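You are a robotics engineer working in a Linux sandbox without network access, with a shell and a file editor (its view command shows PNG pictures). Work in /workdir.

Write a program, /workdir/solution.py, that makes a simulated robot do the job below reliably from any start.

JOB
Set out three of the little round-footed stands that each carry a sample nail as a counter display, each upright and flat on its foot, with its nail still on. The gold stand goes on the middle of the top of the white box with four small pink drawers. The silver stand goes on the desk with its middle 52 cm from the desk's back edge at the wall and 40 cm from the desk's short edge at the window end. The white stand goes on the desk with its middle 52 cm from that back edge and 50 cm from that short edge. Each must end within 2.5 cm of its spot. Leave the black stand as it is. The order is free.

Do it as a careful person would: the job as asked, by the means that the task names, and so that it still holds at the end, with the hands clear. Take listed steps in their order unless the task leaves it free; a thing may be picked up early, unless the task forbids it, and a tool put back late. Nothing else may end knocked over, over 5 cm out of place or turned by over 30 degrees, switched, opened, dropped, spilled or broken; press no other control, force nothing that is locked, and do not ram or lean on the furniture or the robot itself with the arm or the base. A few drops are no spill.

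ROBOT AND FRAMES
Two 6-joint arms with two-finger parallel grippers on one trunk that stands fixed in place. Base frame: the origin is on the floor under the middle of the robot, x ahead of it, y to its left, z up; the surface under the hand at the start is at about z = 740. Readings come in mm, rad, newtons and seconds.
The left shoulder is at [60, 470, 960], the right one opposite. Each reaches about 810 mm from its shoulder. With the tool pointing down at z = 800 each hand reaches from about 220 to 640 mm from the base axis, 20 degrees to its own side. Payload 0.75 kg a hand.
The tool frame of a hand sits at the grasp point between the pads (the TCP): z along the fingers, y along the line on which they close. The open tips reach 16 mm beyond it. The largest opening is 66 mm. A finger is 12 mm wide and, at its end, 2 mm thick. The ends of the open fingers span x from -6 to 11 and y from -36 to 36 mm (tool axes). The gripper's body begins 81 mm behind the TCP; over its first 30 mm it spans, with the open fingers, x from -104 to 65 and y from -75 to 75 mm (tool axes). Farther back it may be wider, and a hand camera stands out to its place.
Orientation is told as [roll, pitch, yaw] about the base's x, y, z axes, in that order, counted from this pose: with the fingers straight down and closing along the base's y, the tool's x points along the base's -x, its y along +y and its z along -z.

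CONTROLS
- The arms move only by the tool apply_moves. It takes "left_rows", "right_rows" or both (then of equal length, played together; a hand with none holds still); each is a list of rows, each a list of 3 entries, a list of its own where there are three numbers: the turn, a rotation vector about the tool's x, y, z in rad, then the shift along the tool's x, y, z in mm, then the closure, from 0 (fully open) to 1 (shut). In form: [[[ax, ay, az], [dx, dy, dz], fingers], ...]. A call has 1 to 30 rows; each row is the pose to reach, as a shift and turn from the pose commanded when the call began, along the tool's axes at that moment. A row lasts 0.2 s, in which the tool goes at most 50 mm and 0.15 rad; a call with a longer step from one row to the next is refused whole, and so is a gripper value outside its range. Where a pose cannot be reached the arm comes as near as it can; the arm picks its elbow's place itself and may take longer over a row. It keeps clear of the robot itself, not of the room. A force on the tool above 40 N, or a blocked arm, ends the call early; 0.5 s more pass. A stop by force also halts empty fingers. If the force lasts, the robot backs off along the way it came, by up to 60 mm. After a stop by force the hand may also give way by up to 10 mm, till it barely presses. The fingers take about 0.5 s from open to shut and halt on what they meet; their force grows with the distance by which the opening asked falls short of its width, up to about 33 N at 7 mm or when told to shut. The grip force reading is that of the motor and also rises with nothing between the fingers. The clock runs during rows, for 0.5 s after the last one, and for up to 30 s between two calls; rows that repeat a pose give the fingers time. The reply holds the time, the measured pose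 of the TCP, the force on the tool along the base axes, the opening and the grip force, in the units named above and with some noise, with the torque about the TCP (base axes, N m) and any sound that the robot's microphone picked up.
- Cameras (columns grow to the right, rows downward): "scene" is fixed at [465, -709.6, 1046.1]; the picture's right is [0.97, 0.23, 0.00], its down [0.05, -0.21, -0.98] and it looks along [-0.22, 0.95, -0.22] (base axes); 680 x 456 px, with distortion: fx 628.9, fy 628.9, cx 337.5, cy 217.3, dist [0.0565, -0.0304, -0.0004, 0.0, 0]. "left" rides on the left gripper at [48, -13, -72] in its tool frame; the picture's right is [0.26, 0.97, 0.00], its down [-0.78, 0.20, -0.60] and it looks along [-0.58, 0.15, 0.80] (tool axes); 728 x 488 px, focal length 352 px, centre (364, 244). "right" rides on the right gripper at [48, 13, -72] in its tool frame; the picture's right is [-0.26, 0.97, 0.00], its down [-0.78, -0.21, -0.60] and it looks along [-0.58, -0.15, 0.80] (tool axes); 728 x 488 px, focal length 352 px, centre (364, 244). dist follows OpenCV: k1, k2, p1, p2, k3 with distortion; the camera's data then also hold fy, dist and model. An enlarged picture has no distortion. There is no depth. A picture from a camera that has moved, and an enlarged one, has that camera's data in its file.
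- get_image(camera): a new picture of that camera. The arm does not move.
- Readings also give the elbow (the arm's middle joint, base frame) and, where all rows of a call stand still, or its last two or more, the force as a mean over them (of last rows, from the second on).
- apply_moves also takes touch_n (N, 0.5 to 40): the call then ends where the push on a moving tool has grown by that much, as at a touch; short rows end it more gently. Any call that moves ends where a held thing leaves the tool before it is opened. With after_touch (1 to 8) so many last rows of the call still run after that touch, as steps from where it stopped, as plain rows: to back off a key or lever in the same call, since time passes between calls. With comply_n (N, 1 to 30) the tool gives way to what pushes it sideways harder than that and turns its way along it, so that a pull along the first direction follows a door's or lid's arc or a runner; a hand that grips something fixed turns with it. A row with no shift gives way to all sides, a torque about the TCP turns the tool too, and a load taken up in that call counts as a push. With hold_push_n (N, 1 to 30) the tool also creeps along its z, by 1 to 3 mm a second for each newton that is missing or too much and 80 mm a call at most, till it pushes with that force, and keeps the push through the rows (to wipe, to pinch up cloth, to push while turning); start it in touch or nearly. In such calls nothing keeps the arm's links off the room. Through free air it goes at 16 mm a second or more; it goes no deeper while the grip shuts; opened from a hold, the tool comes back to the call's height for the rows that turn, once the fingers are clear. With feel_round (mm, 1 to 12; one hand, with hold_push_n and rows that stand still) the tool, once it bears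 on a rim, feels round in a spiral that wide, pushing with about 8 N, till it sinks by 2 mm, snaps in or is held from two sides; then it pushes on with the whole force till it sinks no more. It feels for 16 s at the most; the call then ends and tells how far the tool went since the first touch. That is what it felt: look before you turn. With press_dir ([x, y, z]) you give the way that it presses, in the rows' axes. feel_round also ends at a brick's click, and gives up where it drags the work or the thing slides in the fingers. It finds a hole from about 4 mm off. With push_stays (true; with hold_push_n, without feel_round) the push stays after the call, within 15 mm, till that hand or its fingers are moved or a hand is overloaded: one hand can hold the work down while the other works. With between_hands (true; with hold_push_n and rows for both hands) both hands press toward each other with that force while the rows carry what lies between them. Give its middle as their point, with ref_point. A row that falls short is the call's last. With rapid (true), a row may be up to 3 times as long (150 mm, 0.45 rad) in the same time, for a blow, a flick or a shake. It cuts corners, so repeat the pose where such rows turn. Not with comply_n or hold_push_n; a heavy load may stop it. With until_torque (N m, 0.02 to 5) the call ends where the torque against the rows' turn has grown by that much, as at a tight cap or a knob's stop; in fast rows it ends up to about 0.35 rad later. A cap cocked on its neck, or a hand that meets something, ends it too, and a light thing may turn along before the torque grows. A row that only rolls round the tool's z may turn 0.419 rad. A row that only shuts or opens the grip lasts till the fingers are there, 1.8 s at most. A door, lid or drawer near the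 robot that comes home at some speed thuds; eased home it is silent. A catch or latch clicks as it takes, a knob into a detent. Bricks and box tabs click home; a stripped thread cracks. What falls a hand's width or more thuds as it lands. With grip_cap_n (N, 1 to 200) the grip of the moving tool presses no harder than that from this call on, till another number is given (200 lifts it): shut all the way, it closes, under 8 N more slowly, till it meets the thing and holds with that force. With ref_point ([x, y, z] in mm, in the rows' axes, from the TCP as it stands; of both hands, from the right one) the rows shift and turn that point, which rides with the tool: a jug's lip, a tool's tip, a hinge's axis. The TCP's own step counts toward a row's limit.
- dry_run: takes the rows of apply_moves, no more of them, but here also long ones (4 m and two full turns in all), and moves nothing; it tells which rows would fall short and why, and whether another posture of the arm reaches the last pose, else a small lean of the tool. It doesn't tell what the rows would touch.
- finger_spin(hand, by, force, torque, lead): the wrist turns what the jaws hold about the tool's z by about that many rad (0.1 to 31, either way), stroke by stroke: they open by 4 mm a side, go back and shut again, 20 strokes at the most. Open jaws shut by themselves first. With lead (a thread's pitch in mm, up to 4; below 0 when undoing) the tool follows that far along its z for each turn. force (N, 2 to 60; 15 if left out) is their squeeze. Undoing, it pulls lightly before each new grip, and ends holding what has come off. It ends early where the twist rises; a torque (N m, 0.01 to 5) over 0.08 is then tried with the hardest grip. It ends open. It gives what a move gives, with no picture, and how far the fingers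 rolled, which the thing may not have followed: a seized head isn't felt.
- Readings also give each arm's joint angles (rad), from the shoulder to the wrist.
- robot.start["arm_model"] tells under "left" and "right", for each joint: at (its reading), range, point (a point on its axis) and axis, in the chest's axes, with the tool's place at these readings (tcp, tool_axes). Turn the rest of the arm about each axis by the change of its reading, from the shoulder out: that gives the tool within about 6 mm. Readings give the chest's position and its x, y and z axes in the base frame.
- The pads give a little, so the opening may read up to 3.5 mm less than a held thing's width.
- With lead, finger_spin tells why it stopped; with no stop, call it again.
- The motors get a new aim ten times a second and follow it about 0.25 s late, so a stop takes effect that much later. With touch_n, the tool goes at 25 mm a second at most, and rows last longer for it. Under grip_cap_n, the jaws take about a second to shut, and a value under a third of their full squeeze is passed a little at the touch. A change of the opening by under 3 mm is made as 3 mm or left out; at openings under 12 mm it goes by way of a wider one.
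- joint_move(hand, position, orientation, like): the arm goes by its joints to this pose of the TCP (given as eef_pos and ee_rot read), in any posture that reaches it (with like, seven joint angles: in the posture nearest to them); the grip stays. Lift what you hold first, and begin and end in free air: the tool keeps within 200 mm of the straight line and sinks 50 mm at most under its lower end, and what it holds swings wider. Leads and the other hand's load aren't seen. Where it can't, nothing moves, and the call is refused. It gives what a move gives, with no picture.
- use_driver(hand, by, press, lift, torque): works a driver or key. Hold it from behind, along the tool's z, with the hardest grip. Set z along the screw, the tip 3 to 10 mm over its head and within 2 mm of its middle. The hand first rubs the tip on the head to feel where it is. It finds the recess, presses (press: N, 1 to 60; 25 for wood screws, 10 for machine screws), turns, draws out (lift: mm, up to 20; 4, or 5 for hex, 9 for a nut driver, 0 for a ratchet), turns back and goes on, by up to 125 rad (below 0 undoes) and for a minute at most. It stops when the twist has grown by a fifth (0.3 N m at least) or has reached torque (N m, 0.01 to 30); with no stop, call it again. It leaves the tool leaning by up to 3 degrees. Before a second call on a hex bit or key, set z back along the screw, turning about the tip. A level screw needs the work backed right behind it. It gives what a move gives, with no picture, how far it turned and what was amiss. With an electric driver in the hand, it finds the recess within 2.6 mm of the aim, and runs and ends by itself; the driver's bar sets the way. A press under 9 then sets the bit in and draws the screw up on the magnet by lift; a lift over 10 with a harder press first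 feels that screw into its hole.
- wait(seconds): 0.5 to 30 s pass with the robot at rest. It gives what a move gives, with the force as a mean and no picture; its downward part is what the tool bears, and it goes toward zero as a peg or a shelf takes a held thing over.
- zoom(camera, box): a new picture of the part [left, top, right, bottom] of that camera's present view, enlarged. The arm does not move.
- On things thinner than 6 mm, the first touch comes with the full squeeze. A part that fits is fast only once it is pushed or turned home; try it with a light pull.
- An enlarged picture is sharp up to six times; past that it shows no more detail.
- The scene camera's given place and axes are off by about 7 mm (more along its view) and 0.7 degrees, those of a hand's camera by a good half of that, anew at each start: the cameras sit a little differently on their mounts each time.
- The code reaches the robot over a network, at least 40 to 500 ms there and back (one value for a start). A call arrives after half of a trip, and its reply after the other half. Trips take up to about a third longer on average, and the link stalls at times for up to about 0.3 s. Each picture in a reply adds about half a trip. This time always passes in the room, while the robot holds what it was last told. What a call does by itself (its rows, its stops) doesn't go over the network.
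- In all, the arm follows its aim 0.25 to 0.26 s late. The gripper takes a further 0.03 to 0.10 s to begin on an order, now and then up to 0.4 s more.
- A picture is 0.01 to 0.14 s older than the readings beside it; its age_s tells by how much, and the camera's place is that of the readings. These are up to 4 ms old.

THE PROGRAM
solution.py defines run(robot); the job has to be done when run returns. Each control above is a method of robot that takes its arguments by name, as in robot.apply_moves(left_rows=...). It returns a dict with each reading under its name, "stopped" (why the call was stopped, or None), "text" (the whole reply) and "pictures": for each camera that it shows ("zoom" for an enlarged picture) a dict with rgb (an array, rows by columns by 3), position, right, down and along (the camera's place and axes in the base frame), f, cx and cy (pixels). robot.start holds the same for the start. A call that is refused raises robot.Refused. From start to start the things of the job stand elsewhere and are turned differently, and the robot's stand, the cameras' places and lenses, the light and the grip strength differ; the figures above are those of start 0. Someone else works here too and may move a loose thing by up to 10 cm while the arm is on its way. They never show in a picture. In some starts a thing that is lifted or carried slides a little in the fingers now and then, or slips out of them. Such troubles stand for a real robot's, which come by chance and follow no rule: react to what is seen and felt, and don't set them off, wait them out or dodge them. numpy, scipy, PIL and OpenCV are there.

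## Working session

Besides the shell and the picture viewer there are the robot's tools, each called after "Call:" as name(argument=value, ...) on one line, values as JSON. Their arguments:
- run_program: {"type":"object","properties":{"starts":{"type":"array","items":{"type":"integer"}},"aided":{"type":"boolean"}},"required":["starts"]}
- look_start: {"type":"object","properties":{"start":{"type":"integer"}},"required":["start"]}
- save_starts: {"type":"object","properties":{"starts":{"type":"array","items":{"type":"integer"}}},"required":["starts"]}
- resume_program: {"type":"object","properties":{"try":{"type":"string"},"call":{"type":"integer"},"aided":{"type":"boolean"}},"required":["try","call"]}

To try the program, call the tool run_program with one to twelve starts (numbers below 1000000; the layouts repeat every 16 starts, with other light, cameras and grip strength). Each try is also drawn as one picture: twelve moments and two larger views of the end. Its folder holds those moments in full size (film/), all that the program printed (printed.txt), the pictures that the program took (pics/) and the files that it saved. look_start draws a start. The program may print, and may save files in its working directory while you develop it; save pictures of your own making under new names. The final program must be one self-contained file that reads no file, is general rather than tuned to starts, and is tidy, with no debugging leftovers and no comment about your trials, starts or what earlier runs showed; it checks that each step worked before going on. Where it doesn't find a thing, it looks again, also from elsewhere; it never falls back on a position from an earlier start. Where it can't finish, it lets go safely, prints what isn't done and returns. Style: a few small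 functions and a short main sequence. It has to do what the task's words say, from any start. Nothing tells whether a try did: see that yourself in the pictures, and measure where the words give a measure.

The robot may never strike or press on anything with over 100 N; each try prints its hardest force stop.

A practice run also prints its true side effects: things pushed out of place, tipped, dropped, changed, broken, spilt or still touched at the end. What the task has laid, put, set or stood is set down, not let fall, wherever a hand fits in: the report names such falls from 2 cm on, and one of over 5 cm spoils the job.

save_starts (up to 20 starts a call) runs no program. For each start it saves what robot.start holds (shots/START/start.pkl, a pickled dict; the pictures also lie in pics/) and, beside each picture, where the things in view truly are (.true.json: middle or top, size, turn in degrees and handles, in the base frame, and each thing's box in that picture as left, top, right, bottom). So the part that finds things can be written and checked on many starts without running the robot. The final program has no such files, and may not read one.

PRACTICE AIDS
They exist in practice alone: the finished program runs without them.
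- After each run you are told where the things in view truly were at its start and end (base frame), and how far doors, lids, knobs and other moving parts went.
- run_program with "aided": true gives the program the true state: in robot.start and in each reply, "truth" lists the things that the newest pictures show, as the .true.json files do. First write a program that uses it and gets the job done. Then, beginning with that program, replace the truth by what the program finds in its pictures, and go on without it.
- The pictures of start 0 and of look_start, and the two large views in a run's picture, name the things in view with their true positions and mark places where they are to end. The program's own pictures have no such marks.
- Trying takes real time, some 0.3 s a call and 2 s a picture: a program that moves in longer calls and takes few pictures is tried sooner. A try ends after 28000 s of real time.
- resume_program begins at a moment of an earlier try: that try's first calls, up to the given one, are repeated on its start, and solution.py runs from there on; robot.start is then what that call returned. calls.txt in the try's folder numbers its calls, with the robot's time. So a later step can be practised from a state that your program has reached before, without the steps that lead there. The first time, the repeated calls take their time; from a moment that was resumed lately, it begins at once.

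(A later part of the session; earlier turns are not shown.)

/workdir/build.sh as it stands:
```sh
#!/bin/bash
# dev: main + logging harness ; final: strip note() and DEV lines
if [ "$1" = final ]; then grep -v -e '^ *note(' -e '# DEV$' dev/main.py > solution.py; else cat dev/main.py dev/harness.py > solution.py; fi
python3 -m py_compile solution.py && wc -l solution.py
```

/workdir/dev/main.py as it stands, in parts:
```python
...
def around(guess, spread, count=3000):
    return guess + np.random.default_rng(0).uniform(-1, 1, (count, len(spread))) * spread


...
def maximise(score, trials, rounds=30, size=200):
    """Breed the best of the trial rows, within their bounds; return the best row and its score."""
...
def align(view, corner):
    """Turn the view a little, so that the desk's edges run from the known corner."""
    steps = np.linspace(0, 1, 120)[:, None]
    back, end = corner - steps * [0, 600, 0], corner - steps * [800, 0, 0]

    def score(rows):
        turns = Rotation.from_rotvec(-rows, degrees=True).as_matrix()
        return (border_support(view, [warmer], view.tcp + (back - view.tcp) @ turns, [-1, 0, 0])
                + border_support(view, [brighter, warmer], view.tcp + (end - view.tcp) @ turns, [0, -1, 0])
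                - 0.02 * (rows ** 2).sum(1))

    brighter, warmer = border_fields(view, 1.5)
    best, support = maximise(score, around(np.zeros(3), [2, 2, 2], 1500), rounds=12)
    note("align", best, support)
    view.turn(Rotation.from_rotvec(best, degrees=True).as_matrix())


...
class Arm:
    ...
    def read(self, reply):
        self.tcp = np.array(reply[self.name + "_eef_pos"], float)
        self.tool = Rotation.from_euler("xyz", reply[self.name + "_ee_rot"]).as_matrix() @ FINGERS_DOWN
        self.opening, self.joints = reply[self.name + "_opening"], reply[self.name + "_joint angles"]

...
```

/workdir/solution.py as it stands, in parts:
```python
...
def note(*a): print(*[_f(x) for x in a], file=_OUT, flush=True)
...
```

```bash
cd /workdir; cp dev/main.py dev/main_021.py; python3 - <<'E'
import pickle
s,L=pickle.load(open('/workdir/runs/021_start218/log.pkl','rb'))
for i,(n,k,r) in enumerate(L[:4],1): print(i,n,r.get('t'),r.get('right_eef_pos'),r.get('right_joint angles'),r.get('stopped'))
E
tail -1 runs/021_start218/log.txt; OMP_NUM_THREADS=1 timeout 560 python3 dev/t14.py | head -14
```

```text
1 apply_moves 95.2 [496.7, 20.1, 957.0] [0.752, 0.66, 0.0, 1.124, -2.642, -0.672, 2.597] None
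2 joint_move 99.2 [253.0, -399.3, 1036.2] [0.354, -0.501, 0.0, 2.126, -0.002, 1.529, 0.351] None
3 apply_moves 100.6 [248.9, -400.2, 1039.4] [0.354, -0.52, 0.0, 2.126, 0.0, 1.541, 0.353] None
4 apply_moves 104.1 [248.3, -400.6, 1039.5] [0.354, -0.522, 0.0, 2.128, 0.0, 1.541, 0.353] None
cpu 24.1
160 fail 0 tight 15
silver [  37. -157.] [ 377. -117.] [202.  -3.  32.  -9.]
silver [  42. -152.] [ 432. -112.] [207.  -0.  40.  -4.]
silver [  26. -152.] [ 366. -112.] [154.   0.  32.   5.]
silver [ -0. -57.] [290.  33.] [151.   1.  24.  24.]
gold [-74.  -5.] [216.  35.] [172.   2.  -8.  27.]
silver [-13. -59.] [327. -69.] [145.   2.  32. -23.]
white [  -0. -264.] [ 390. -274.] [123.   2.  20.  24.]
silver [  47. -154.] [337. -64.] [162.   3.  32.  28.]
silver [  65. -170.] [355. -80.] [164.   3.  32.   7.]
white [  -4. -265.] [ 386. -275.] [109.   4.  24.  -2.]
silver [ 54. -43.] [444.  -3.] [149.   6.  48. -22.]
silver [  8. -58.] [298. -18.] [151.   6.  -0. -33.]
silver [ -19. -174.] [271. -84.] [134.   6.  12.  -9.]
```

View /workdir/runs/021_start218/film.png

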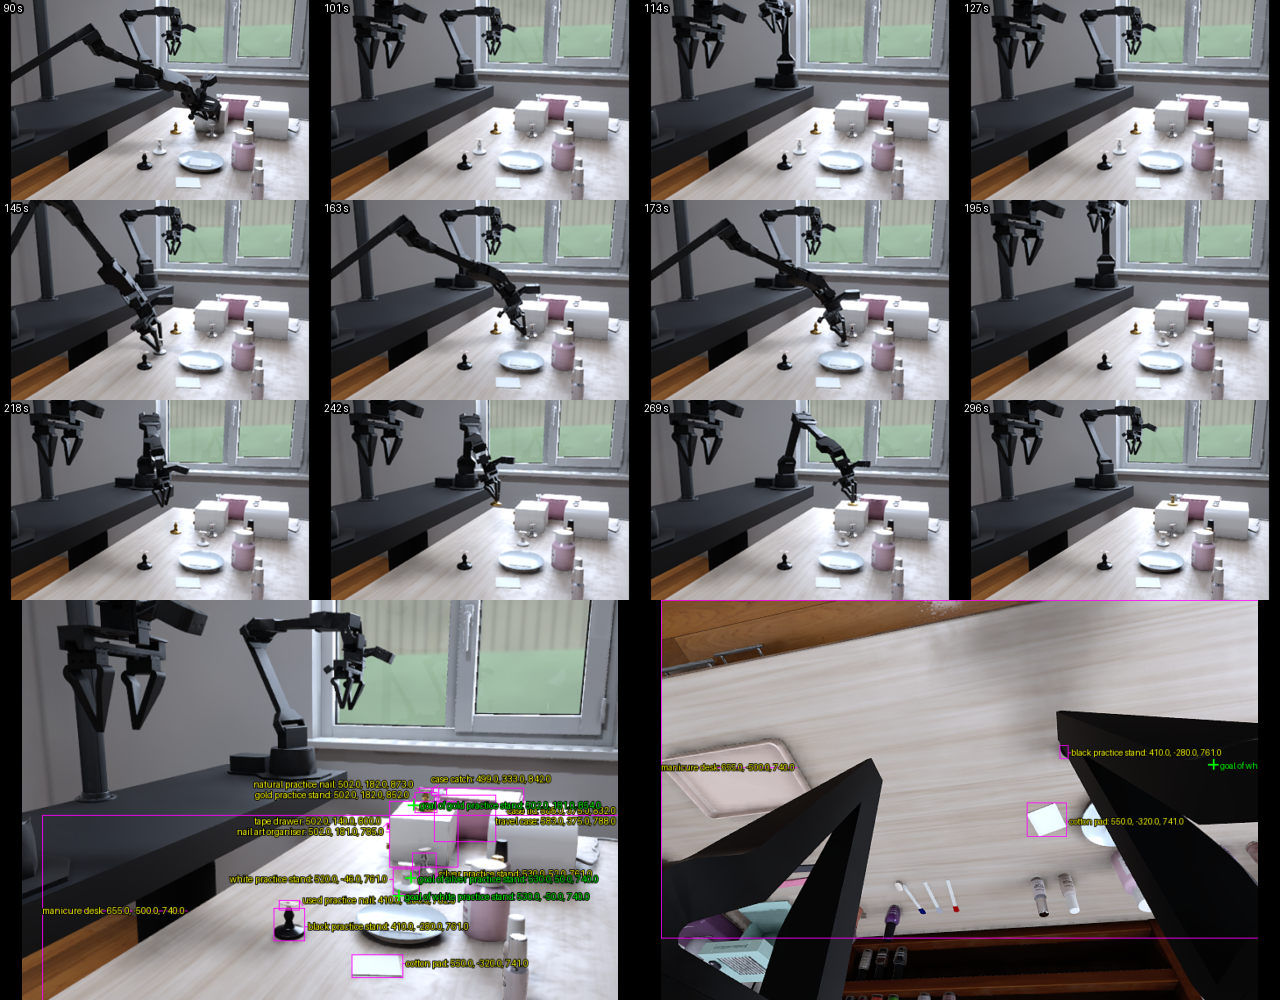

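```bash
cd /workdir && python3 - <<'E'
p='/workdir/dev/main.py'; s=open(p).read()
def rep(a,b):
    global s
    assert s.count(a)==1,(a,s.count(a)); s=s.replace(a,b)
rep('''    best, support = maximise(score, around(np.zeros(3), [2, 2, 2], 1500), rounds=12)
    note("align", best, support)
''','''    best, _ = maximise(score, around(np.zeros(3), [2, 2, 2], 1500), rounds=12)
    note("align", best, _)
''')
open(p,'w').write(s)
E
./build.sh final; awk 'length>120{print FILENAME": "FNR}' solution.py; grep -n -i -e 'note(' -e DEV -e truth -e 'open(' -e 'trial' solution.py; python3 -m pyflakes solution.py 2>&1 | head; python3 - <<'E'
import ast
t=ast.parse(open('/workdir/solution.py').read())
loads={n.id for n in ast.walk(t) if isinstance(n,ast.Name) and isinstance(n.ctx,ast.Load)}|{n.attr for n in ast.walk(t) if isinstance(n,ast.Attribute) and isinstance(n.ctx,ast.Load)}
print('unused defs',[n.name for n in ast.walk(t) if isinstance(n,ast.FunctionDef) and n.name not in loads],[n.id for n in ast.walk(t) if isinstance(n,ast.Name) and n.id not in loads and n.id!='_'])
for f in ast.walk(t):
    if isinstance(f,ast.FunctionDef):
        L={n.id for n in ast.walk(f) if isinstance(n,ast.Name) and isinstance(n.ctx,ast.Load)}
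        u={n.id for n in ast.walk(f) if isinstance(n,ast.Name) and isinstance(n.ctx,ast.Store)}|{a.arg for a in f.args.args}
        if u-L-{'_'}: print(f.name,u-L-{'_'})
E
sed -n 1,70p solution.py; sed -n '/^# ---- Planning/,$p' solution.py
```

```text
886 solution.py
110:def maximise(score, trials, rounds=30, size=200):
111:    """Breed the best of the trial rows, within their bounds; return the best row and its score."""
113:    values, low, high = in_chunks(score, trials), trials.min(0), trials.max(0)
116:        a, b, c = trials[rng.choice(keep, (3, size))]
118:        trials, values = np.vstack([trials[keep], fresh]), np.r_[values[keep], score(fresh)]
119:    return trials[values.argmax()], values.max()
346:    trials = grid(*work_area(corner, 14), [DESK_Z + BOX_SIZE[2]], np.arange(0, 3.3, 0.15))
347:    box, fit = maximise(box_score(view, 5), trials, rounds=8)
411:    def best(trials, edges):
416:        return maximise(score, trials, rounds=40)
418:    trials = around(np.r_[foot, UP], [across, across, deep, deep / 250, deep / 250, 0], 5000 + 25 * across ** 2)
419:    rough, _ = best(trials, view.edges(millimetre))
python3.13: No module named pyflakes
unused defs ['run', '__init__', '__init__'] []
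"""Set the gold, silver and white nail stands out as a counter display.

The left hand's camera surveys the desk; the desk's own edges set its axes right.
Each stand is taken by the bulb of its stem under the eye of a hand camera, carried
low and set down by feel. A new survey then checks it and shows what is left to do.
Lengths are in mm, in the base frame.
"""
from collections import namedtuple
from contextlib import contextmanager
from itertools import product

import cv2
import numpy as np
from scipy.spatial.transform import Rotation

DESK_SPOTS = {"silver": (520, 400), "white": (520, 500)}  # from the back edge, from the window end
ORDER = "silver", "white", "gold"
CLOSE_ENOUGH = 10, 13, 14, 15, 16, 17, 18  # for a stand that has been tried 0, 1, 2, ... times
CLEAR_FIT = 0.28  # a nail or box that fits its outline less well is looked at again from elsewhere

DESK_Z = 740.0
WALL_SHADOW = 7  # the wood's colour fades out this far short of the back edge
BOX_SIZE = np.array([167.0, 112.0, 91.0])
STAND_RADIUS, STAND_HEIGHT, BULB_HEIGHT, NAIL_HEIGHT = 22, 47, 28.5, 45.5
# Rings of a stand: height, radius, first and last bearing from the side that faces the camera, marks.
FOOT_ARCS = [(0.5, 22, -85, 85, 16), (5.3, 22, -70, 70, 10), (5, 21.8, 95, 150, 7), (5, 21.8, -150, -95, 7)]
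STEM_ARCS = [(12.4, 8.3, -90, 90, 7), (19.6, 4.5, -50, 50, 3), (27.8, 7.6, -105, 105, 10), (36.5, 3.8, 0, 0, 0)]

UP = np.array([0.0, 0.0, 1.0])
FLAT = np.array([1.0, 1.0, 0.0])
FINGERS_DOWN = np.diag([-1.0, 1.0, -1.0])
PAD = np.array([3.0, 0.0, 4.0])  # middle of the pads, tool frame
APPROACH = np.array([-0.2, 0.0, 1.0])  # the way in to a stand, tool frame
WIDE_OPEN, WORK_OPENING, GRIP_FORCE = 66, 48, 15  # open fingers must not be able to pinch a foot
ARM_LENGTH, HAND_LENGTH, WRIST_REACH, WRIST_TURN = 606, 200, 560, 100
PLAIN_POSTURE = [0.0, -0.5, 0.0, 2.1, 0.0, 1.5, 0.0]  # elbow up, fingers down, no twist
TRUNK_FRONT, TRUNK_TOP = 177, 840
TRAVEL_Z = DESK_Z + 215
# Where the left hand surveys from: place and yaw; and the leans that sweep its camera over the desk.
VIEWPOINTS = [((210, 110, 1140), -4), ((230, 50, 1090), 2), ((215, 170, 1170), -10), ((215, 60, 1130), -13)]
EDGE_LEAN, SWEEP = -4, [(22, 0), (22, -16), (14, -16), (6, -16), (-3, -16)]


class Trouble(Exception):
    """A step did not work out."""


@contextmanager
def attempt():
    """Report what goes wrong in a step, and go on after it."""
    try:
        yield
    except Trouble as trouble:
        print(f"Trouble: {trouble}.")


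def with_retry(step, *arguments):
    with attempt():
        return step(*arguments)
    return step(*arguments)


Colour = namedtuple("Colour", "name shade")
Stand = namedtuple("Stand", "foot yaw nail_fit colour")
Scene = namedtuple("Scene", "corner box stands")
Plan = namedtuple("Plan", "arm pick place")


# ---- Numerical helpers ----

# ---- Planning ----

def grasp_point(foot, tool, up=UP):
    return foot + BULB_HEIGHT * up - tool @ PAD


def hand_hull():
    """Points round the working fingers, the gripper's body and its camera, in the tool frame."""
    depth, x, y = grid(np.arange(0, 100, 12), [-1, 0, 1], [-1, 1]).T
    fingers = np.c_[2.5 + x * (4.5 + 0.29 * depth), y * (WORK_OPENING / 2 + 4 + 0.32 * depth), 16 - depth]
    body = grid(np.linspace(-104, 65, 8), np.linspace(-70, 70, 7), [-81, -111])
    return np.vstack([fingers, body, grid([30, 66], [-32, 0, 32], [-62])])


def clearance(scene, name, points):
    """Least distance of the points from the box, the other stands and the robot's trunk."""
    beyond = [beyond_box(scene.box, points), points[:, ::2] - [TRUNK_FRONT, TRUNK_TOP]]
    beyond += [np.c_[apart(points, stand.foot) - STAND_RADIUS, points[:, 2] - stand.foot[2] - STAND_HEIGHT]
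               for other, stand in scene.stands.items() if other != name]
    return min((np.linalg.norm(np.maximum(gaps, 0), axis=1) + np.minimum(gaps.max(1), 0)).min() for gaps in beyond)


def shoulder_to_wrist(arm, foot, tool):
    return grasp_point(foot, tool) - HAND_LENGTH * tool[:, 2] - arm.shoulder


def awkwardness(scene, name, arm, foot, tool):
    """Cost of holding the stand at this place: grows with a stretched arm and with little room for the hand."""
    stretch = np.linalg.norm(shoulder_to_wrist(arm, foot, tool)) - WRIST_REACH
    squeeze = 22 - clearance(scene, name, grasp_point(foot, tool) + hand_hull() @ tool.T)
    return (max(stretch, 0) ** 2 + 3 * max(squeeze, 0) ** 2) / 10


def wrist_bend(arm, foot, tool):
    """Degrees by which the fingers point down more steeply than the forearm; near zero the wrist may flip over."""
    wrist = shoulder_to_wrist(arm, foot, tool)
    forearm = np.arccos(min(np.linalg.norm(wrist) / ARM_LENGTH, 1)) - np.arcsin(unit(wrist)[2])
    return np.degrees(np.arctan2(-tool[2, 2], tool[:, 2] @ unit(wrist * FLAT)) - forearm)


def way(scene, name, plan, shares):
    """The foot's place and the tool's axes along the straight way to the spot."""
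    start, spot = scene.stands[name].foot, spot_of(scene, name)
    return [(start + share * (spot - start), between(plan.pick, plan.place, share)) for share in shares]


def plan_move(scene, name, arms):
    """Choose the hand and its attitudes: closing across the nail, with one lean for taking and setting down."""
    stand, spot = scene.stands[name], spot_of(scene, name)
    options = []
    for arm, lean, flip, skew in product(arms, range(-16, 49, 4), (-180, 0, 180), (-15, 0, 15)):
        first = np.degrees(stand.yaw) + flip + skew
        if abs(first) <= WRIST_TURN:
            pick = attitude(first, lean)
            cost = awkwardness(scene, name, arm, stand.foot, pick) + abs(skew) + abs(first) / 10
            cost += abs(lean - 20) / 4 + 25 * (lean < 12)  # leaning fingers stay clear of the nail
            cost += 30 * sum(np.allclose(pick, miss, atol=0.09) for miss in arm.misses)
            for last in range(-90, 91, 10):
                plan = Plan(arm, pick, attitude(last, lean))
                bend = min(wrist_bend(arm, *pose) for pose in way(scene, name, plan, np.linspace(0, 1, 4)))
                carrying = abs(last - first) / 5 + max(10 - bend, 0) ** 2
                options.append((cost + carrying + awkwardness(scene, name, arm, spot, plan.place), plan))
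    cost, plan = min(options, key=lambda option: option[0])
    if cost > (400 if distance_to_go(scene, name) > CLOSE_ENOUGH[-1] else 40):  # a touch-up is not worth a risk
        raise Trouble(f"no hand has the reach and the room for the {name} stand")
    return plan


def carry_height(scene, name, plan):
    """Level for the foot at which stand and hand clear everything on the straight way to the spot."""
    level, swept = max(scene.stands[name].foot[2], spot_of(scene, name)[2]) + 22, []
    for foot, tool in way(scene, name, plan, np.linspace(0.1, 0.9, 24)):
        swept += [foot * FLAT + circle(STAND_RADIUS), grasp_point(foot * FLAT, tool) + hand_hull() @ tool.T]
    while clearance(scene, name, np.vstack(swept) + level * UP) < 14:
        level += 5
    return level


# ---- Handling ----

def doubt(doubted, place, thing):
    """Give up a surveyed place that looks wrong from close by, unless a second survey has borne it out."""
    if all(apart(place, other) > 12 for other in doubted):
        doubted.append(place)
        raise Trouble(f"the {thing} does not seem to be where it was")


def take(plan, name, surveyed, doubted):
    """Close in on the stand, looking at each stage, and grip the bulb of its stem."""
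    arm, tool, foot, up = plan.arm, plan.pick, surveyed, UP
    arm.rise()
    arm.closure = 1 - WORK_OPENING / WIDE_OPEN
    hover = grasp_point(foot, tool) - 100 * tool @ APPROACH
    arm.move(hover * FLAT + max(TRAVEL_Z, hover[2]) * UP, tool)
    for back, within, across in (100, 6, 36), (45, 3, 12), (12, 2, 7), (0, 1.5, 6), (0, 1.2, 5), (0, 1.2, 5):
        nod = Rotation.from_rotvec([0, back / 700, 0]).as_matrix()  # keeps the foot well inside the picture
        arm.move(grasp_point(foot, tool, up) - back * tool @ APPROACH, tool @ nod, within, stride=5 + back / 4)
        view = arm.look()
        foot, up, fit = fit_stand(view, foot, across, 8 + back / 7)
        miss = np.linalg.norm(grasp_point(foot, arm.tool, up) - arm.tcp)
        if fit < 0.22 or (back > 40 and colour_of(view, foot).name != name):
            arm.misses.append(plan.pick)
            raise Trouble(f"the {name} stand was not found again from close by")
        if back > 40 and apart(foot, surveyed) > 32:
            doubt(doubted, surveyed, f"{name} stand")
        if back == 45:
            tool = Rotation.from_rotvec(np.cross(UP, up)).as_matrix() @ plan.pick
        if miss < 2.5:
            break
    arm.grip(0)
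    check_hold(arm, name)


def holds(arm):
    return 4 < arm.opening < 20


def check_hold(arm, name):
    if not holds(arm):
        raise Trouble(f"the {name} stand is not in the fingers")


def carry(arm, name, target, tool):
    """Go to the target in short legs, so that the soft arm keeps to the line."""
    start, first = arm.tcp, arm.tool
    for share in np.linspace(0, 1, int(np.linalg.norm(target - start) / 60) + 2)[1:]:
        arm.move(start + share * (target - start), between(first, tool, share), 4 if share == 1 else 8, stride=14)
        check_hold(arm, name)


def set_down(arm, name, target):
    """Lower the stand in small steps until it stops sinking, and take the push off again.

    Friction also makes the arm lag, so more lag is asked for high above the target and while it still creeps.
    """
    lag, sunk, creeping = 0, 0, True
    while lag < np.clip(4 + 1.5 * (arm.tcp[2] - target[2]), 4, 30) + 7 * creeping:
        height = arm.tcp[2]
        if height < target[2] - 14:
            raise Trouble(f"nothing bears the {name} stand at its spot")
        step = 3 if height < target[2] + 14 else 6
        steer = np.clip(target - arm.tcp, -2, 2) * FLAT if lag == 0 else 0
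        arm.play(steer - step * UP)
        check_hold(arm, name)
        before, sunk = sunk, height - arm.tcp[2]
        creeping = before + sunk > 1.4
        lag = 0 if sunk > 0.6 * step else lag + step - sunk
    arm.play(min(lag + 3, 20) * UP)


def let_go(arm):
    """Open and go straight up: a soft arm that draws back dips at first, onto the stand's foot."""
    arm.grip(WORK_OPENING)
    arm.move(arm.tcp + 60 * UP, within=25, stride=8)


def check_box(arm, name, above, tool, spot):
    """Stop beside the spot with the held stand; tell whether the spot is well away from any edge."""
    side = np.sign(tool[:, 1] @ (arm.shoulder - above))
    carry(arm, name, above + tool @ [16, 45 * side, 0] * FLAT, tool)
    view = arm.look()
    foot, _, _ = fit_stand(view, arm.tcp + arm.tool @ PAD - BULB_HEIGHT * UP, 12, 10)
    view.hide(foot + 3 * UP + circle(STAND_RADIUS + 4))
    return not edge_near(view, spot)


def deliver(scene, name, plan, doubted):
    """Carry the held stand by the surveyed offset to its spot and set it down; failing that, put it back."""
    arm, foot, spot = plan.arm, scene.stands[name].foot, spot_of(scene, name)
    origin, origin_tool = arm.tcp, arm.tool
    drift, level = origin - grasp_point(foot, plan.pick), carry_height(scene, name, plan)
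    target, tool = grasp_point(spot, plan.place) + drift, plan.place @ plan.pick.T @ origin_tool
    lifted, above = origin + (level - foot[2]) * UP, target + (level - spot[2]) * UP
    try:
        carry(arm, name, lifted, origin_tool)
        if name not in DESK_SPOTS and not check_box(arm, name, above, tool, spot + drift):
            doubt(doubted, spot, "white box")
        carry(arm, name, above, tool)
        set_down(arm, name, target)
    except Trouble:
        if holds(arm):
            with attempt():
                carry(arm, name, arm.tcp * FLAT + lifted[2] * UP, arm.tool)
                carry(arm, name, lifted, origin_tool)
            set_down(arm, name, origin)
        raise


def move_stand(scene, name, arms, doubted):
    plan = plan_move(scene, name, arms)
    for arm in arms:
        if arm is not plan.arm:
            arm.park()
    try:
        take(plan, name, scene.stands[name].foot, doubted)
        deliver(scene, name, plan, doubted)
    finally:
        let_go(plan.arm)


def report(scene, tries):
    """Print what the last survey did not show as done."""
    for name in ORDER:
        if scene is None or name in unfinished(scene, tries):
            print(f"Not done: the {name} stand was not seen upright on its spot.")
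        elif not settled(scene.stands[name]):
            print(f"The {name} stand is on its spot, but its nail could not be made out.")


def run(robot):
    arms = Arm(robot, "left"), Arm(robot, "right")
    scene, tries, doubted = None, dict.fromkeys(ORDER, 0), []
    with attempt():
        corner = with_retry(measure_corner, *arms)
        while True:
            scene = with_retry(survey, *arms, corner)
            name = next_stand(scene, tries)
            if name is None:
                break
            tries[name] += 1
            with attempt():
                move_stand(scene, name, arms, doubted)
    for arm in arms:
        with attempt():
            arm.park()
    report(scene, tries)
```

```bash
cd /workdir && sed -i 's/\btrials\b/guesses/g; s/of the trial rows/of the guessed rows/' dev/main.py && ./build.sh final && awk 'length>120{print FILENAME": "FNR}' solution.py; md5sum solution.py; cp solution.py dev/final_022.py
```

```text
886 solution.py
ff3f4146882d90e4ae99ad700a3c766c  solution.py
```

Call:
run_program(starts=[400,401,402,403,404,405,406,407,408,409,410,411])

```text
start 400: the program ran to its end; ended at 301 s after 254 calls; force stops 0; side effects: none; picture: runs/022_start400/film.png
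truly, at the start (base frame, mm): gold practice stand middle [340.0, -10.0, 761.0], turned -90.0 degrees; nail art organiser middle [443.0, 143.0, 785.0], turned 118.0 degrees; silver practice stand middle [340.0, -110.0, 761.0], turned -90.0 degrees; white practice stand middle [360.0, -220.0, 761.0], turned -90.0 degrees; natural practice nail middle [340.0, -10.0, 782.0], turned -90.0 degrees; case catch middle [449.0, 283.0, 842.0], turned to 0.0 degrees (shut 0.0, open 90.0); rough-edged practice nail middle [360.0, -220.0, 782.0], turned -90.0 degrees; used practice nail middle [360.0, -330.0, 782.0], turned -90.0 degrees; natural practice nail middle [340.0, -110.0, 782.0], turned -90.0 degrees; sixty second key middle [620.0, 107.0, 848.0], slid to -0.0 (shut 0.0, open 2.0); case lid middle [538.0, 325.0, 832.0], turned to -0.0 degrees (shut 0.0, open 100.0); thirty second key middle [620.0, 193.0, 848.0], slid to -0.0 (shut 0.0, open 2.0); black practice stand middle [360.0, -330.0, 761.0], turned -90.0 degrees; dispenser lid middle [614.0, -220.0, 838.0], turned to 0.0 degrees (shut 0.0, open 125.0); pad dish middle [502.0, -250.0, 748.0], turned -90.0 degrees; travel case middle [534.0, 325.0, 788.0], turned -90.0 degrees
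truly, at the end (base frame, mm): gold practice stand middle [445.0, 143.0, 852.0], turned -91.0 degrees; nail art organiser middle [443.0, 143.0, 785.0], turned 118.0 degrees; silver practice stand middle [465.0, -4.0, 761.0], turned -34.0 degrees; manicure desk top [605.0, -550.0, 740.0], turned -90.0 degrees; white practice stand middle [478.0, -102.0, 761.0], turned -89.0 degrees; used practice nail middle [360.0, -330.0, 782.0], turned -90.0 degrees; case catch middle [449.0, 283.0, 842.0], turned to 0.0 degrees (shut 0.0, open 90.0); black practice stand middle [360.0, -330.0, 761.0], turned -90.0 degrees; case lid middle [538.0, 325.0, 832.0], turned to -0.0 degrees (shut 0.0, open 100.0); natural practice nail middle [445.0, 143.0, 873.0], turned -91.0 degrees; cotton pad middle [500.0, -370.0, 741.0], its own corners [[463.0, -357.0, 741.0], [480.0, -404.0, 741.0], [537.0, -383.0, 741.0], [520.0, -336.0, 741.0]], 100% lying open; travel case middle [534.0, 325.0, 788.0], turned -90.0 degrees; pad dish middle [502.0, -250.0, 748.0], turned -90.0 degrees; cotton pad middle [502.0, -250.0, 745.0], its own corners [[468.0, -231.0, 745.0], [477.0, -280.0, 745.0], [536.0, -270.0, 745.0], [527.0, -220.0, 745.0]], 100% lying open
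truly, parts that move: case catch turns from 0 (shut) to 90 (open) degrees: 0 at the start, 0 to 0 on the way, 0 at the end; sixty second key slides from 0 (shut) to 2 (open) mm: -0 at the start, -0 to -0 on the way, -0 at the end; case lid turns from 0 (shut) to 100 (open) degrees: -0 at the start, -0 to -0 on the way, -0 at the end; thirty second key slides from 0 (shut) to 2 (open) mm: -0 at the start, -0 to -0 on the way, -0 at the end; dispenser lid turns from 0 (shut) to 125 (open) degrees: 0 at the start, 0 to 0 on the way, 0 at the end

start 401: the program ran to its end; ended at 208 s after 168 calls; force stops 0; side effects: none; picture: runs/022_start401/film.png
truly, at the start (base frame, mm): gold practice stand middle [340.0, 40.0, 761.0], turned -90.0 degrees; nail art organiser middle [460.0, 185.0, 785.0], turned 93.0 degrees; silver practice stand middle [340.0, -60.0, 761.0], turned -90.0 degrees; white practice stand middle [360.0, -170.0, 761.0], turned -90.0 degrees; rough-edged practice nail middle [360.0, -170.0, 782.0], turned -90.0 degrees; used practice nail middle [360.0, -280.0, 782.0], turned -90.0 degrees; natural practice nail middle [340.0, -60.0, 782.0], turned -90.0 degrees; natural practice nail middle [340.0, 40.0, 782.0], turned -90.0 degrees; tips drawer middle [465.0, 144.0, 800.0], slid to 0.0 (shut 0.0, open 75.0); black practice stand middle [360.0, -280.0, 761.0], turned -90.0 degrees; tape drawer middle [461.0, 226.0, 800.0], slid to 0.0 (shut 0.0, open 75.0); pad dish middle [502.0, -200.0, 748.0], turned -90.0 degrees; cotton pad middle [502.0, -200.0, 745.0], its own corners [[468.0, -181.0, 745.0], [477.0, -230.0, 745.0], [536.0, -220.0, 745.0], [527.0, -170.0, 745.0]], 100% lying open; dispenser lid middle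 [614.0, -170.0, 838.0], turned to 0.0 degrees (shut 0.0, open 125.0); case catch middle [449.0, 333.0, 842.0], turned to 0.0 degrees (shut 0.0, open 90.0); dispenser pump head middle [615.0, -170.0, 786.0], turned -90.0 degrees
truly, at the end (base frame, mm): gold practice stand middle [459.0, 182.0, 852.0], turned -94.0 degrees; nail art organiser middle [460.0, 185.0, 785.0], turned 93.0 degrees; silver practice stand middle [480.0, 54.0, 761.0], turned -41.0 degrees; manicure desk top [605.0, -500.0, 740.0], turned -90.0 degrees; white practice stand middle [481.0, -42.0, 761.0], turned -88.0 degrees; case catch middle [449.0, 333.0, 842.0], turned to 0.0 degrees (shut 0.0, open 90.0); used practice nail middle [360.0, -280.0, 782.0], turned -90.0 degrees; black practice stand middle [360.0, -280.0, 761.0], turned -90.0 degrees; natural practice nail middle [459.0, 182.0, 873.0], turned -94.0 degrees; case lid middle [538.0, 375.0, 832.0], turned to -0.0 degrees (shut 0.0, open 100.0); tape drawer middle [461.0, 226.0, 800.0], slid to 0.0 (shut 0.0, open 75.0); travel case middle [534.0, 375.0, 788.0], turned -90.0 degrees; cotton pad middle [500.0, -320.0, 741.0], its own corners [[463.0, -307.0, 741.0], [480.0, -354.0, 741.0], [537.0, -333.0, 741.0], [520.0, -286.0, 741.0]], 100% lying open; tips drawer middle [465.0, 144.0, 800.0], slid to 0.0 (shut 0.0, open 75.0); tools drawer middle [465.0, 144.0, 757.0], slid to 0.0 (shut 0.0, open 75.0); pad dish middle [502.0, -200.0, 748.0], turned -90.0 degrees
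truly, parts that move: tips drawer slides from 0 (shut) to 75 (open) mm: 0 at the start, 0 to 0 on the way, 0 at the end; tape drawer slides from 0 (shut) to 75 (open) mm: 0 at the start, 0 to 0 on the way, 0 at the end; dispenser lid turns from 0 (shut) to 125 (open) degrees: 0 at the start, 0 to 0 on the way, 0 at the end; case catch turns from 0 (shut) to 90 (open) degrees: 0 at the start, 0 to 0 on the way, 0 at the end; tools drawer slides from 0 (shut) to 75 (open) mm: 0 at the start, 0 to 0 on the way, 0 at the end; sixty second key slides from 0 (shut) to 2 (open) mm: -0 at the start, -0 to -0 on the way, -0 at the end; thirty second key slides from 0 (shut) to 2 (open) mm: -0 at the start, -0 to -0 on the way, -0 at the end; case lid turns from 0 (shut) to 100 (open) degrees: -0 at the start, -0 to -0 on the way, -0 at the end

start 402: the program ran to its end; ended at 267 s after 173 calls; force stops 0; side effects: none; picture: runs/022_start402/film.png
truly, at the start (base frame, mm): gold practice stand middle [290.0, 90.0, 761.0], turned -90.0 degrees; nail art organiser middle [398.0, 283.0, 785.0], turned 0.0 degrees; silver practice stand middle [290.0, -10.0, 761.0], turned -90.0 degrees; white practice stand middle [310.0, -120.0, 761.0], turned -90.0 degrees; rough-edged practice nail middle [310.0, -120.0, 782.0], turned -90.0 degrees; natural practice nail middle [290.0, -10.0, 782.0], turned -90.0 degrees; used practice nail middle [310.0, -230.0, 782.0], turned -90.0 degrees; dispenser lid middle [564.0, -120.0, 838.0], turned to 0.0 degrees (shut 0.0, open 125.0); pad dish middle [452.0, -150.0, 748.0], turned -90.0 degrees; cotton pad middle [452.0, -150.0, 745.0], its own corners [[418.0, -131.0, 745.0], [427.0, -180.0, 745.0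], [486.0, -169.0, 745.0], [477.0, -120.0, 745.0]], 100% lying open; natural practice nail middle [290.0, 90.0, 782.0], turned -90.0 degrees; dispenser pump head middle [565.0, -120.0, 786.0], turned -90.0 degrees; black practice stand middle [310.0, -230.0, 761.0], turned -90.0 degrees; tips drawer middle [357.0, 280.0, 800.0], slid to 0.0 (shut 0.0, open 75.0); pink gel polish brush cap middle [560.0, -30.0, 778.0], turned -107.0 degrees; remover dispenser middle [565.0, -120.0, 782.0], turned -90.0 degrees
truly, at the end (base frame, mm): gold practice stand middle [398.0, 279.0, 852.0], turned -92.0 degrees; nail art organiser middle [398.0, 283.0, 785.0], turned 0.0 degrees; silver practice stand middle [429.0, 99.0, 761.0], turned -91.0 degrees; manicure desk top [555.0, -450.0, 740.0], turned -90.0 degrees; white practice stand middle [435.0, 3.0, 761.0], turned -89.0 degrees; case catch middle [399.0, 383.0, 842.0], turned to 0.0 degrees (shut 0.0, open 90.0); natural practice nail middle [398.0, 279.0, 873.0], turned -92.0 degrees; tips drawer middle [357.0, 280.0, 800.0], slid to 0.0 (shut 0.0, open 75.0); case lid middle [488.0, 425.0, 832.0], turned to -0.0 degrees (shut 0.0, open 100.0); used practice nail middle [310.0, -230.0, 782.0], turned -90.0 degrees; tools drawer middle [357.0, 280.0, 757.0], slid to 0.0 (shut 0.0, open 75.0); tape drawer middle [439.0, 280.0, 800.0], slid to 0.0 (shut 0.0, open 75.0); black practice stand middle [310.0, -230.0, 761.0], turned -90.0 degrees; travel case middle [483.0, 425.0, 788.0], turned -90.0 degrees; spare drawer middle [439.0, 280.0, 757.0], slid to 0.0 (shut 0.0, open 75.0); thirty second key middle [570.0, 293.0, 848.0], slid to -0.0 (shut 0.0, open 2.0)
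truly, parts that move: dispenser lid turns from 0 (shut) to 125 (open) degrees: 0 at the start, 0 to 0 on the way, 0 at the end; tips drawer slides from 0 (shut) to 75 (open) mm: 0 at the start, 0 to 0 on the way, 0 at the end; tape drawer slides from 0 (shut) to 75 (open) mm: 0 at the start, 0 to 0 on the way, 0 at the end; case catch turns from 0 (shut) to 90 (open) degrees: 0 at the start, 0 to 0 on the way, 0 at the end; tools drawer slides from 0 (shut) to 75 (open) mm: 0 at the start, 0 to 0 on the way, 0 at the end; sixty second key slides from 0 (shut) to 2 (open) mm: -0 at the start, -0 to -0 on the way, -0 at the end; spare drawer slides from 0 (shut) to 75 (open) mm: 0 at the start, 0 to 0 on the way, 0 at the end; thirty second key slides from 0 (shut) to 2 (open) mm: -0 at the start, -0 to -0 on the way, -0 at the end

start 403: the program ran to its end; ended at 210 s after 175 calls; force stops 0; side effects: none; picture: runs/022_start403/film.png
truly, at the start (base frame, mm): gold practice stand middle [290.0, 40.0, 761.0], turned -90.0 degrees; nail art organiser middle [379.0, 168.0, 785.0], turned -159.0 degrees; silver practice stand middle [290.0, -60.0, 761.0], turned -90.0 degrees; white practice stand middle [310.0, -170.0, 761.0], turned -90.0 degrees; tips drawer middle [416.0, 186.0, 800.0], slid to 0.0 (shut 0.0, open 75.0); case catch middle [399.0, 333.0, 842.0], turned to 0.0 degrees (shut 0.0, open 90.0); sixty second key middle [570.0, 157.0, 848.0], slid to -0.0 (shut 0.0, open 2.0); thirty second key middle [570.0, 243.0, 848.0], slid to -0.0 (shut 0.0, open 2.0); natural practice nail middle [290.0, 40.0, 782.0], turned -90.0 degrees; case lid middle [488.0, 375.0, 832.0], turned to -0.0 degrees (shut 0.0, open 100.0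); rough-edged practice nail middle [310.0, -170.0, 782.0], turned -90.0 degrees; empty polish bottle brush cap middle [565.0, 45.0, 783.0], turned -90.0 degrees; gel lamp middle [610.0, 200.0, 793.0], turned -90.0 degrees; natural practice nail middle [290.0, -60.0, 782.0], turned -90.0 degrees; used practice nail middle [310.0, -280.0, 782.0], turned -90.0 degrees; travel case middle [484.0, 375.0, 788.0], turned -90.0 degrees
truly, at the end (base frame, mm): gold practice stand middle [378.0, 166.0, 852.0], turned -89.0 degrees; nail art organiser middle [379.0, 168.0, 785.0], turned -159.0 degrees; silver practice stand middle [430.0, 46.0, 761.0], turned -60.0 degrees; manicure desk top [555.0, -500.0, 740.0], turned -90.0 degrees; white practice stand middle [430.0, -46.0, 761.0], turned -86.0 degrees; case catch middle [399.0, 333.0, 842.0], turned to 0.0 degrees (shut 0.0, open 90.0); used practice nail middle [310.0, -280.0, 782.0], turned -90.0 degrees; natural practice nail middle [378.0, 166.0, 873.0], turned -89.0 degrees; case lid middle [488.0, 375.0, 832.0], turned to -0.0 degrees (shut 0.0, open 100.0); black practice stand middle [310.0, -280.0, 761.0], turned -90.0 degrees; tape drawer middle [339.0, 156.0, 800.0], slid to 0.0 (shut 0.0, open 75.0); travel case middle [484.0, 375.0, 788.0], turned -90.0 degrees; tips drawer middle [416.0, 186.0, 800.0], slid to 0.0 (shut 0.0, open 75.0); cotton pad middle [450.0, -320.0, 741.0], its own corners [[413.0, -307.0, 741.0], [430.0, -354.0, 741.0], [487.0, -333.0, 741.0], [470.0, -286.0, 741.0]], 100% lying open; tools drawer middle [416.0, 186.0, 757.0], slid to 0.0 (shut 0.0, open 75.0); thirty second key middle [570.0, 243.0, 848.0], slid to -0.0 (shut 0.0, open 2.0)
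truly, parts that move: tips drawer slides from 0 (shut) to 75 (open) mm: 0 at the start, 0 to 0 on the way, 0 at the end; case catch turns from 0 (shut) to 90 (open) degrees: 0 at the start, 0 to 0 on the way, 0 at the end; sixty second key slides from 0 (shut) to 2 (open) mm: -0 at the start, -0 to -0 on the way, -0 at the end; thirty second key slides from 0 (shut) to 2 (open) mm: -0 at the start, -0 to -0 on the way, -0 at the end; case lid turns from 0 (shut) to 100 (open) degrees: -0 at the start, -0 to -0 on the way, -0 at the end; dispenser lid turns from 0 (shut) to 125 (open) degrees: 0 at the start, 0 to 0 on the way, 0 at the end; tape drawer slides from 0 (shut) to 75 (open) mm: 0 at the start, 0 to 0 on the way, 0 at the end; spare drawer slides from 0 (shut) to 75 (open) mm: 0 at the start, 0 to 0 on the way, 0 at the end

start 404: the program ran to its end; ended at 270 s after 216 calls; force stops 0; side effects: none; picture: runs/022_start404/film.png
truly, at the start (base frame, mm): gold practice stand middle [390.0, 90.0, 761.0], turned -90.0 degrees; nail art organiser middle [503.0, 239.0, 785.0], turned 80.0 degrees; silver practice stand middle [390.0, -10.0, 761.0], turned -90.0 degrees; white practice stand middle [410.0, -120.0, 761.0], turned -90.0 degrees; rough-edged practice nail middle [410.0, -120.0, 782.0], turned -90.0 degrees; used practice nail middle [410.0, -230.0, 782.0], turned -90.0 degrees; black practice stand middle [410.0, -230.0, 761.0], turned -90.0 degrees; natural practice nail middle [390.0, -10.0, 782.0], turned -90.0 degrees; pad dish middle [552.0, -150.0, 748.0], turned -90.0 degrees; cotton pad middle [552.0, -150.0, 745.0], its own corners [[518.0, -131.0, 745.0], [527.0, -180.0, 745.0], [586.0, -170.0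, 745.0], [577.0, -120.0, 745.0]], 100% lying open; natural practice nail middle [390.0, 90.0, 782.0], turned -90.0 degrees; cotton pad middle [550.0, -270.0, 741.0], its own corners [[513.0, -257.0, 741.0], [530.0, -304.0, 741.0], [587.0, -283.0, 741.0], [570.0, -236.0, 741.0]], 100% lying open; dispenser lid middle [664.0, -120.0, 838.0], turned to 0.0 degrees (shut 0.0, open 125.0); tips drawer middle [499.0, 198.0, 800.0], slid to 0.0 (shut 0.0, open 75.0); dispenser pump head middle [665.0, -120.0, 786.0], turned -90.0 degrees; remover dispenser middle [665.0, -120.0, 782.0], turned -90.0 degrees
truly, at the end (base frame, mm): gold practice stand middle [474.0, 214.0, 852.0], turned -90.0 degrees; nail art organiser middle [503.0, 239.0, 785.0], turned 80.0 degrees; silver practice stand middle [526.0, 97.0, 761.0], turned -77.0 degrees; manicure desk top [655.0, -450.0, 740.0], turned -90.0 degrees; white practice stand middle [528.0, 4.0, 761.0], turned -77.0 degrees; case catch middle [499.0, 383.0, 842.0], turned to 0.0 degrees (shut 0.0, open 90.0); natural practice nail middle [474.0, 214.0, 873.0], turned -90.0 degrees; used practice nail middle [410.0, -230.0, 782.0], turned -90.0 degrees; tape drawer middle [513.0, 279.0, 800.0], slid to 0.0 (shut 0.0, open 75.0); black practice stand middle [410.0, -230.0, 761.0], turned -90.0 degrees; case lid middle [588.0, 425.0, 832.0], turned to -0.0 degrees (shut 0.0, open 100.0); tips drawer middle [499.0, 198.0, 800.0], slid to 0.0 (shut 0.0, open 75.0); spare drawer middle [513.0, 279.0, 757.0], slid to 0.0 (shut 0.0, open 75.0); tools drawer middle [499.0, 198.0, 757.0], slid to 0.0 (shut 0.0, open 75.0); travel case middle [584.0, 425.0, 788.0], turned -90.0 degrees; cotton pad middle [550.0, -270.0, 741.0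], its own corners [[513.0, -257.0, 741.0], [530.0, -304.0, 741.0], [587.0, -283.0, 741.0], [570.0, -236.0, 741.0]], 100% lying open
truly, parts that move: dispenser lid turns from 0 (shut) to 125 (open) degrees: 0 at the start, 0 to 0 on the way, 0 at the end; tips drawer slides from 0 (shut) to 75 (open) mm: 0 at the start, 0 to 0 on the way, 0 at the end; tape drawer slides from 0 (shut) to 75 (open) mm: 0 at the start, 0 to 0 on the way, 0 at the end; tools drawer slides from 0 (shut) to 75 (open) mm: 0 at the start, 0 to 0 on the way, 0 at the end; case catch turns from 0 (shut) to 90 (open) degrees: 0 at the start, 0 to 0 on the way, 0 at the end; spare drawer slides from 0 (shut) to 75 (open) mm: 0 at the start, 0 to 0 on the way, 0 at the end; sixty second key slides from 0 (shut) to 2 (open) mm: -0 at the start, -0 to -0 on the way, -0 at the end; case lid turns from 0 (shut) to 100 (open) degrees: -0 at the start, -0 to -0 on the way, -0 at the end

start 405: the program ran to its end; ended at 245 s after 180 calls; force stops 0; side effects: none; picture: runs/022_start405/film.png
truly, at the start (base frame, mm): gold practice stand middle [290.0, 90.0, 761.0], turned -90.0 degrees; nail art organiser middle [391.0, 246.0, 785.0], turned 51.0 degrees; silver practice stand middle [290.0, -10.0, 761.0], turned -90.0 degrees; manicure desk top [555.0, -450.0, 740.0], turned -90.0 degrees; white practice stand middle [310.0, -120.0, 761.0], turned -90.0 degrees; rough-edged practice nail middle [310.0, -120.0, 782.0], turned -90.0 degrees; natural practice nail middle [290.0, -10.0, 782.0], turned -90.0 degrees; used practice nail middle [310.0, -230.0, 782.0], turned -90.0 degrees; black practice stand middle [310.0, -230.0, 761.0], turned -90.0 degrees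; pad dish middle [452.0, -150.0, 748.0], turned -90.0 degrees; cotton pad middle [452.0, -150.0, 745.0], its own corners [[418.0, -131.0, 745.0], [427.0, -180.0, 745.0], [486.0, -169.0, 745.0], [477.0, -120.0, 745.0]], 100% lying open; dispenser lid middle [564.0, -120.0, 838.0], turned to 0.0 degrees (shut 0.0, open 125.0); dispenser pump head middle [565.0, -120.0, 786.0], turned -90.0 degrees; natural practice nail middle [290.0, 90.0, 782.0], turned -90.0 degrees; tips drawer middle [368.0, 212.0, 800.0], slid to 0.0 (shut 0.0, open 75.0); pink gel polish brush cap middle [560.0, -30.0, 778.0], turned -107.0 degrees
truly, at the end (base frame, mm): gold practice stand middle [391.0, 243.0, 852.0], turned -88.0 degrees; nail art organiser middle [391.0, 246.0, 785.0], turned 51.0 degrees; silver practice stand middle [432.0, 95.0, 761.0], turned -25.0 degrees; manicure desk top [555.0, -450.0, 740.0], turned -90.0 degrees; white practice stand middle [431.0, -1.0, 761.0], turned -85.0 degrees; case catch middle [399.0, 383.0, 842.0], turned to 0.0 degrees (shut 0.0, open 90.0); natural practice nail middle [391.0, 243.0, 873.0], turned -88.0 degrees; case lid middle [488.0, 425.0, 832.0], turned to -0.0 degrees (shut 0.0, open 100.0); used practice nail middle [310.0, -230.0, 782.0], turned -90.0 degrees; black practice stand middle [310.0, -230.0, 761.0], turned -90.0 degrees; travel case middle [483.0, 425.0, 788.0], turned -90.0 degrees; thirty second key middle [570.0, 293.0, 848.0], slid to -0.0 (shut 0.0, open 2.0); cotton pad middle [450.0, -270.0, 741.0], its own corners [[413.0, -257.0, 741.0], [430.0, -304.0, 741.0], [487.0, -283.0, 741.0], [470.0, -236.0, 741.0]], 100% lying open; sixty second key middle [570.0, 207.0, 848.0], slid to -0.0 (shut 0.0, open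 2.0); natural practice nail middle [432.0, 95.0, 782.0], turned -25.0 degrees; pad dish middle [452.0, -150.0, 748.0], turned -90.0 degrees
truly, parts that move: dispenser lid turns from 0 (shut) to 125 (open) degrees: 0 at the start, 0 to 0 on the way, 0 at the end; tips drawer slides from 0 (shut) to 75 (open) mm: 0 at the start, 0 to 0 on the way, 0 at the end; tape drawer slides from 0 (shut) to 75 (open) mm: 0 at the start, 0 to 0 on the way, 0 at the end; case catch turns from 0 (shut) to 90 (open) degrees: 0 at the start, 0 to 0 on the way, 0 at the end; sixty second key slides from 0 (shut) to 2 (open) mm: -0 at the start, -0 to -0 on the way, -0 at the end; thirty second key slides from 0 (shut) to 2 (open) mm: -0 at the start, -0 to -0 on the way, -0 at the end; tools drawer slides from 0 (shut) to 75 (open) mm: 0 at the start, 0 to 0 on the way, 0 at the end; spare drawer slides from 0 (shut) to 75 (open) mm: 0 at the start, 0 to 0 on the way, 0 at the end

start 406: the program ran to its end; ended at 224 s after 177 calls; force stops 0; side effects: none; picture: runs/022_start406/film.png
truly, at the start (base frame, mm): gold practice stand middle [390.0, -10.0, 761.0], turned -90.0 degrees; nail art organiser middle [529.0, 140.0, 785.0], turned 82.0 degrees; silver practice stand middle [390.0, -110.0, 761.0], turned -90.0 degrees; white practice stand middle [410.0, -220.0, 761.0], turned -90.0 degrees; rough-edged practice nail middle [410.0, -220.0, 782.0], turned -90.0 degrees; natural practice nail middle [390.0, -10.0, 782.0], turned -90.0 degrees; natural practice nail middle [390.0, -110.0, 782.0], turned -90.0 degrees; case catch middle [499.0, 283.0, 842.0], turned to 0.0 degrees (shut 0.0, open 90.0); used practice nail middle [410.0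, -330.0, 782.0], turned -90.0 degrees; black practice stand middle [410.0, -330.0, 761.0], turned -90.0 degrees; pad dish middle [552.0, -250.0, 748.0], turned -90.0 degrees; cotton pad middle [552.0, -250.0, 745.0], its own corners [[518.0, -231.0, 745.0], [527.0, -280.0, 745.0], [586.0, -270.0, 745.0], [577.0, -220.0, 745.0]], 100% lying open; dispenser lid middle [664.0, -220.0, 838.0], turned to 0.0 degrees (shut 0.0, open 125.0); case lid middle [588.0, 325.0, 832.0], turned to -0.0 degrees (shut 0.0, open 100.0); sixty second key middle [670.0, 107.0, 848.0], slid to -0.0 (shut 0.0, open 2.0); dispenser pump head middle [665.0, -220.0, 786.0], turned -90.0 degrees
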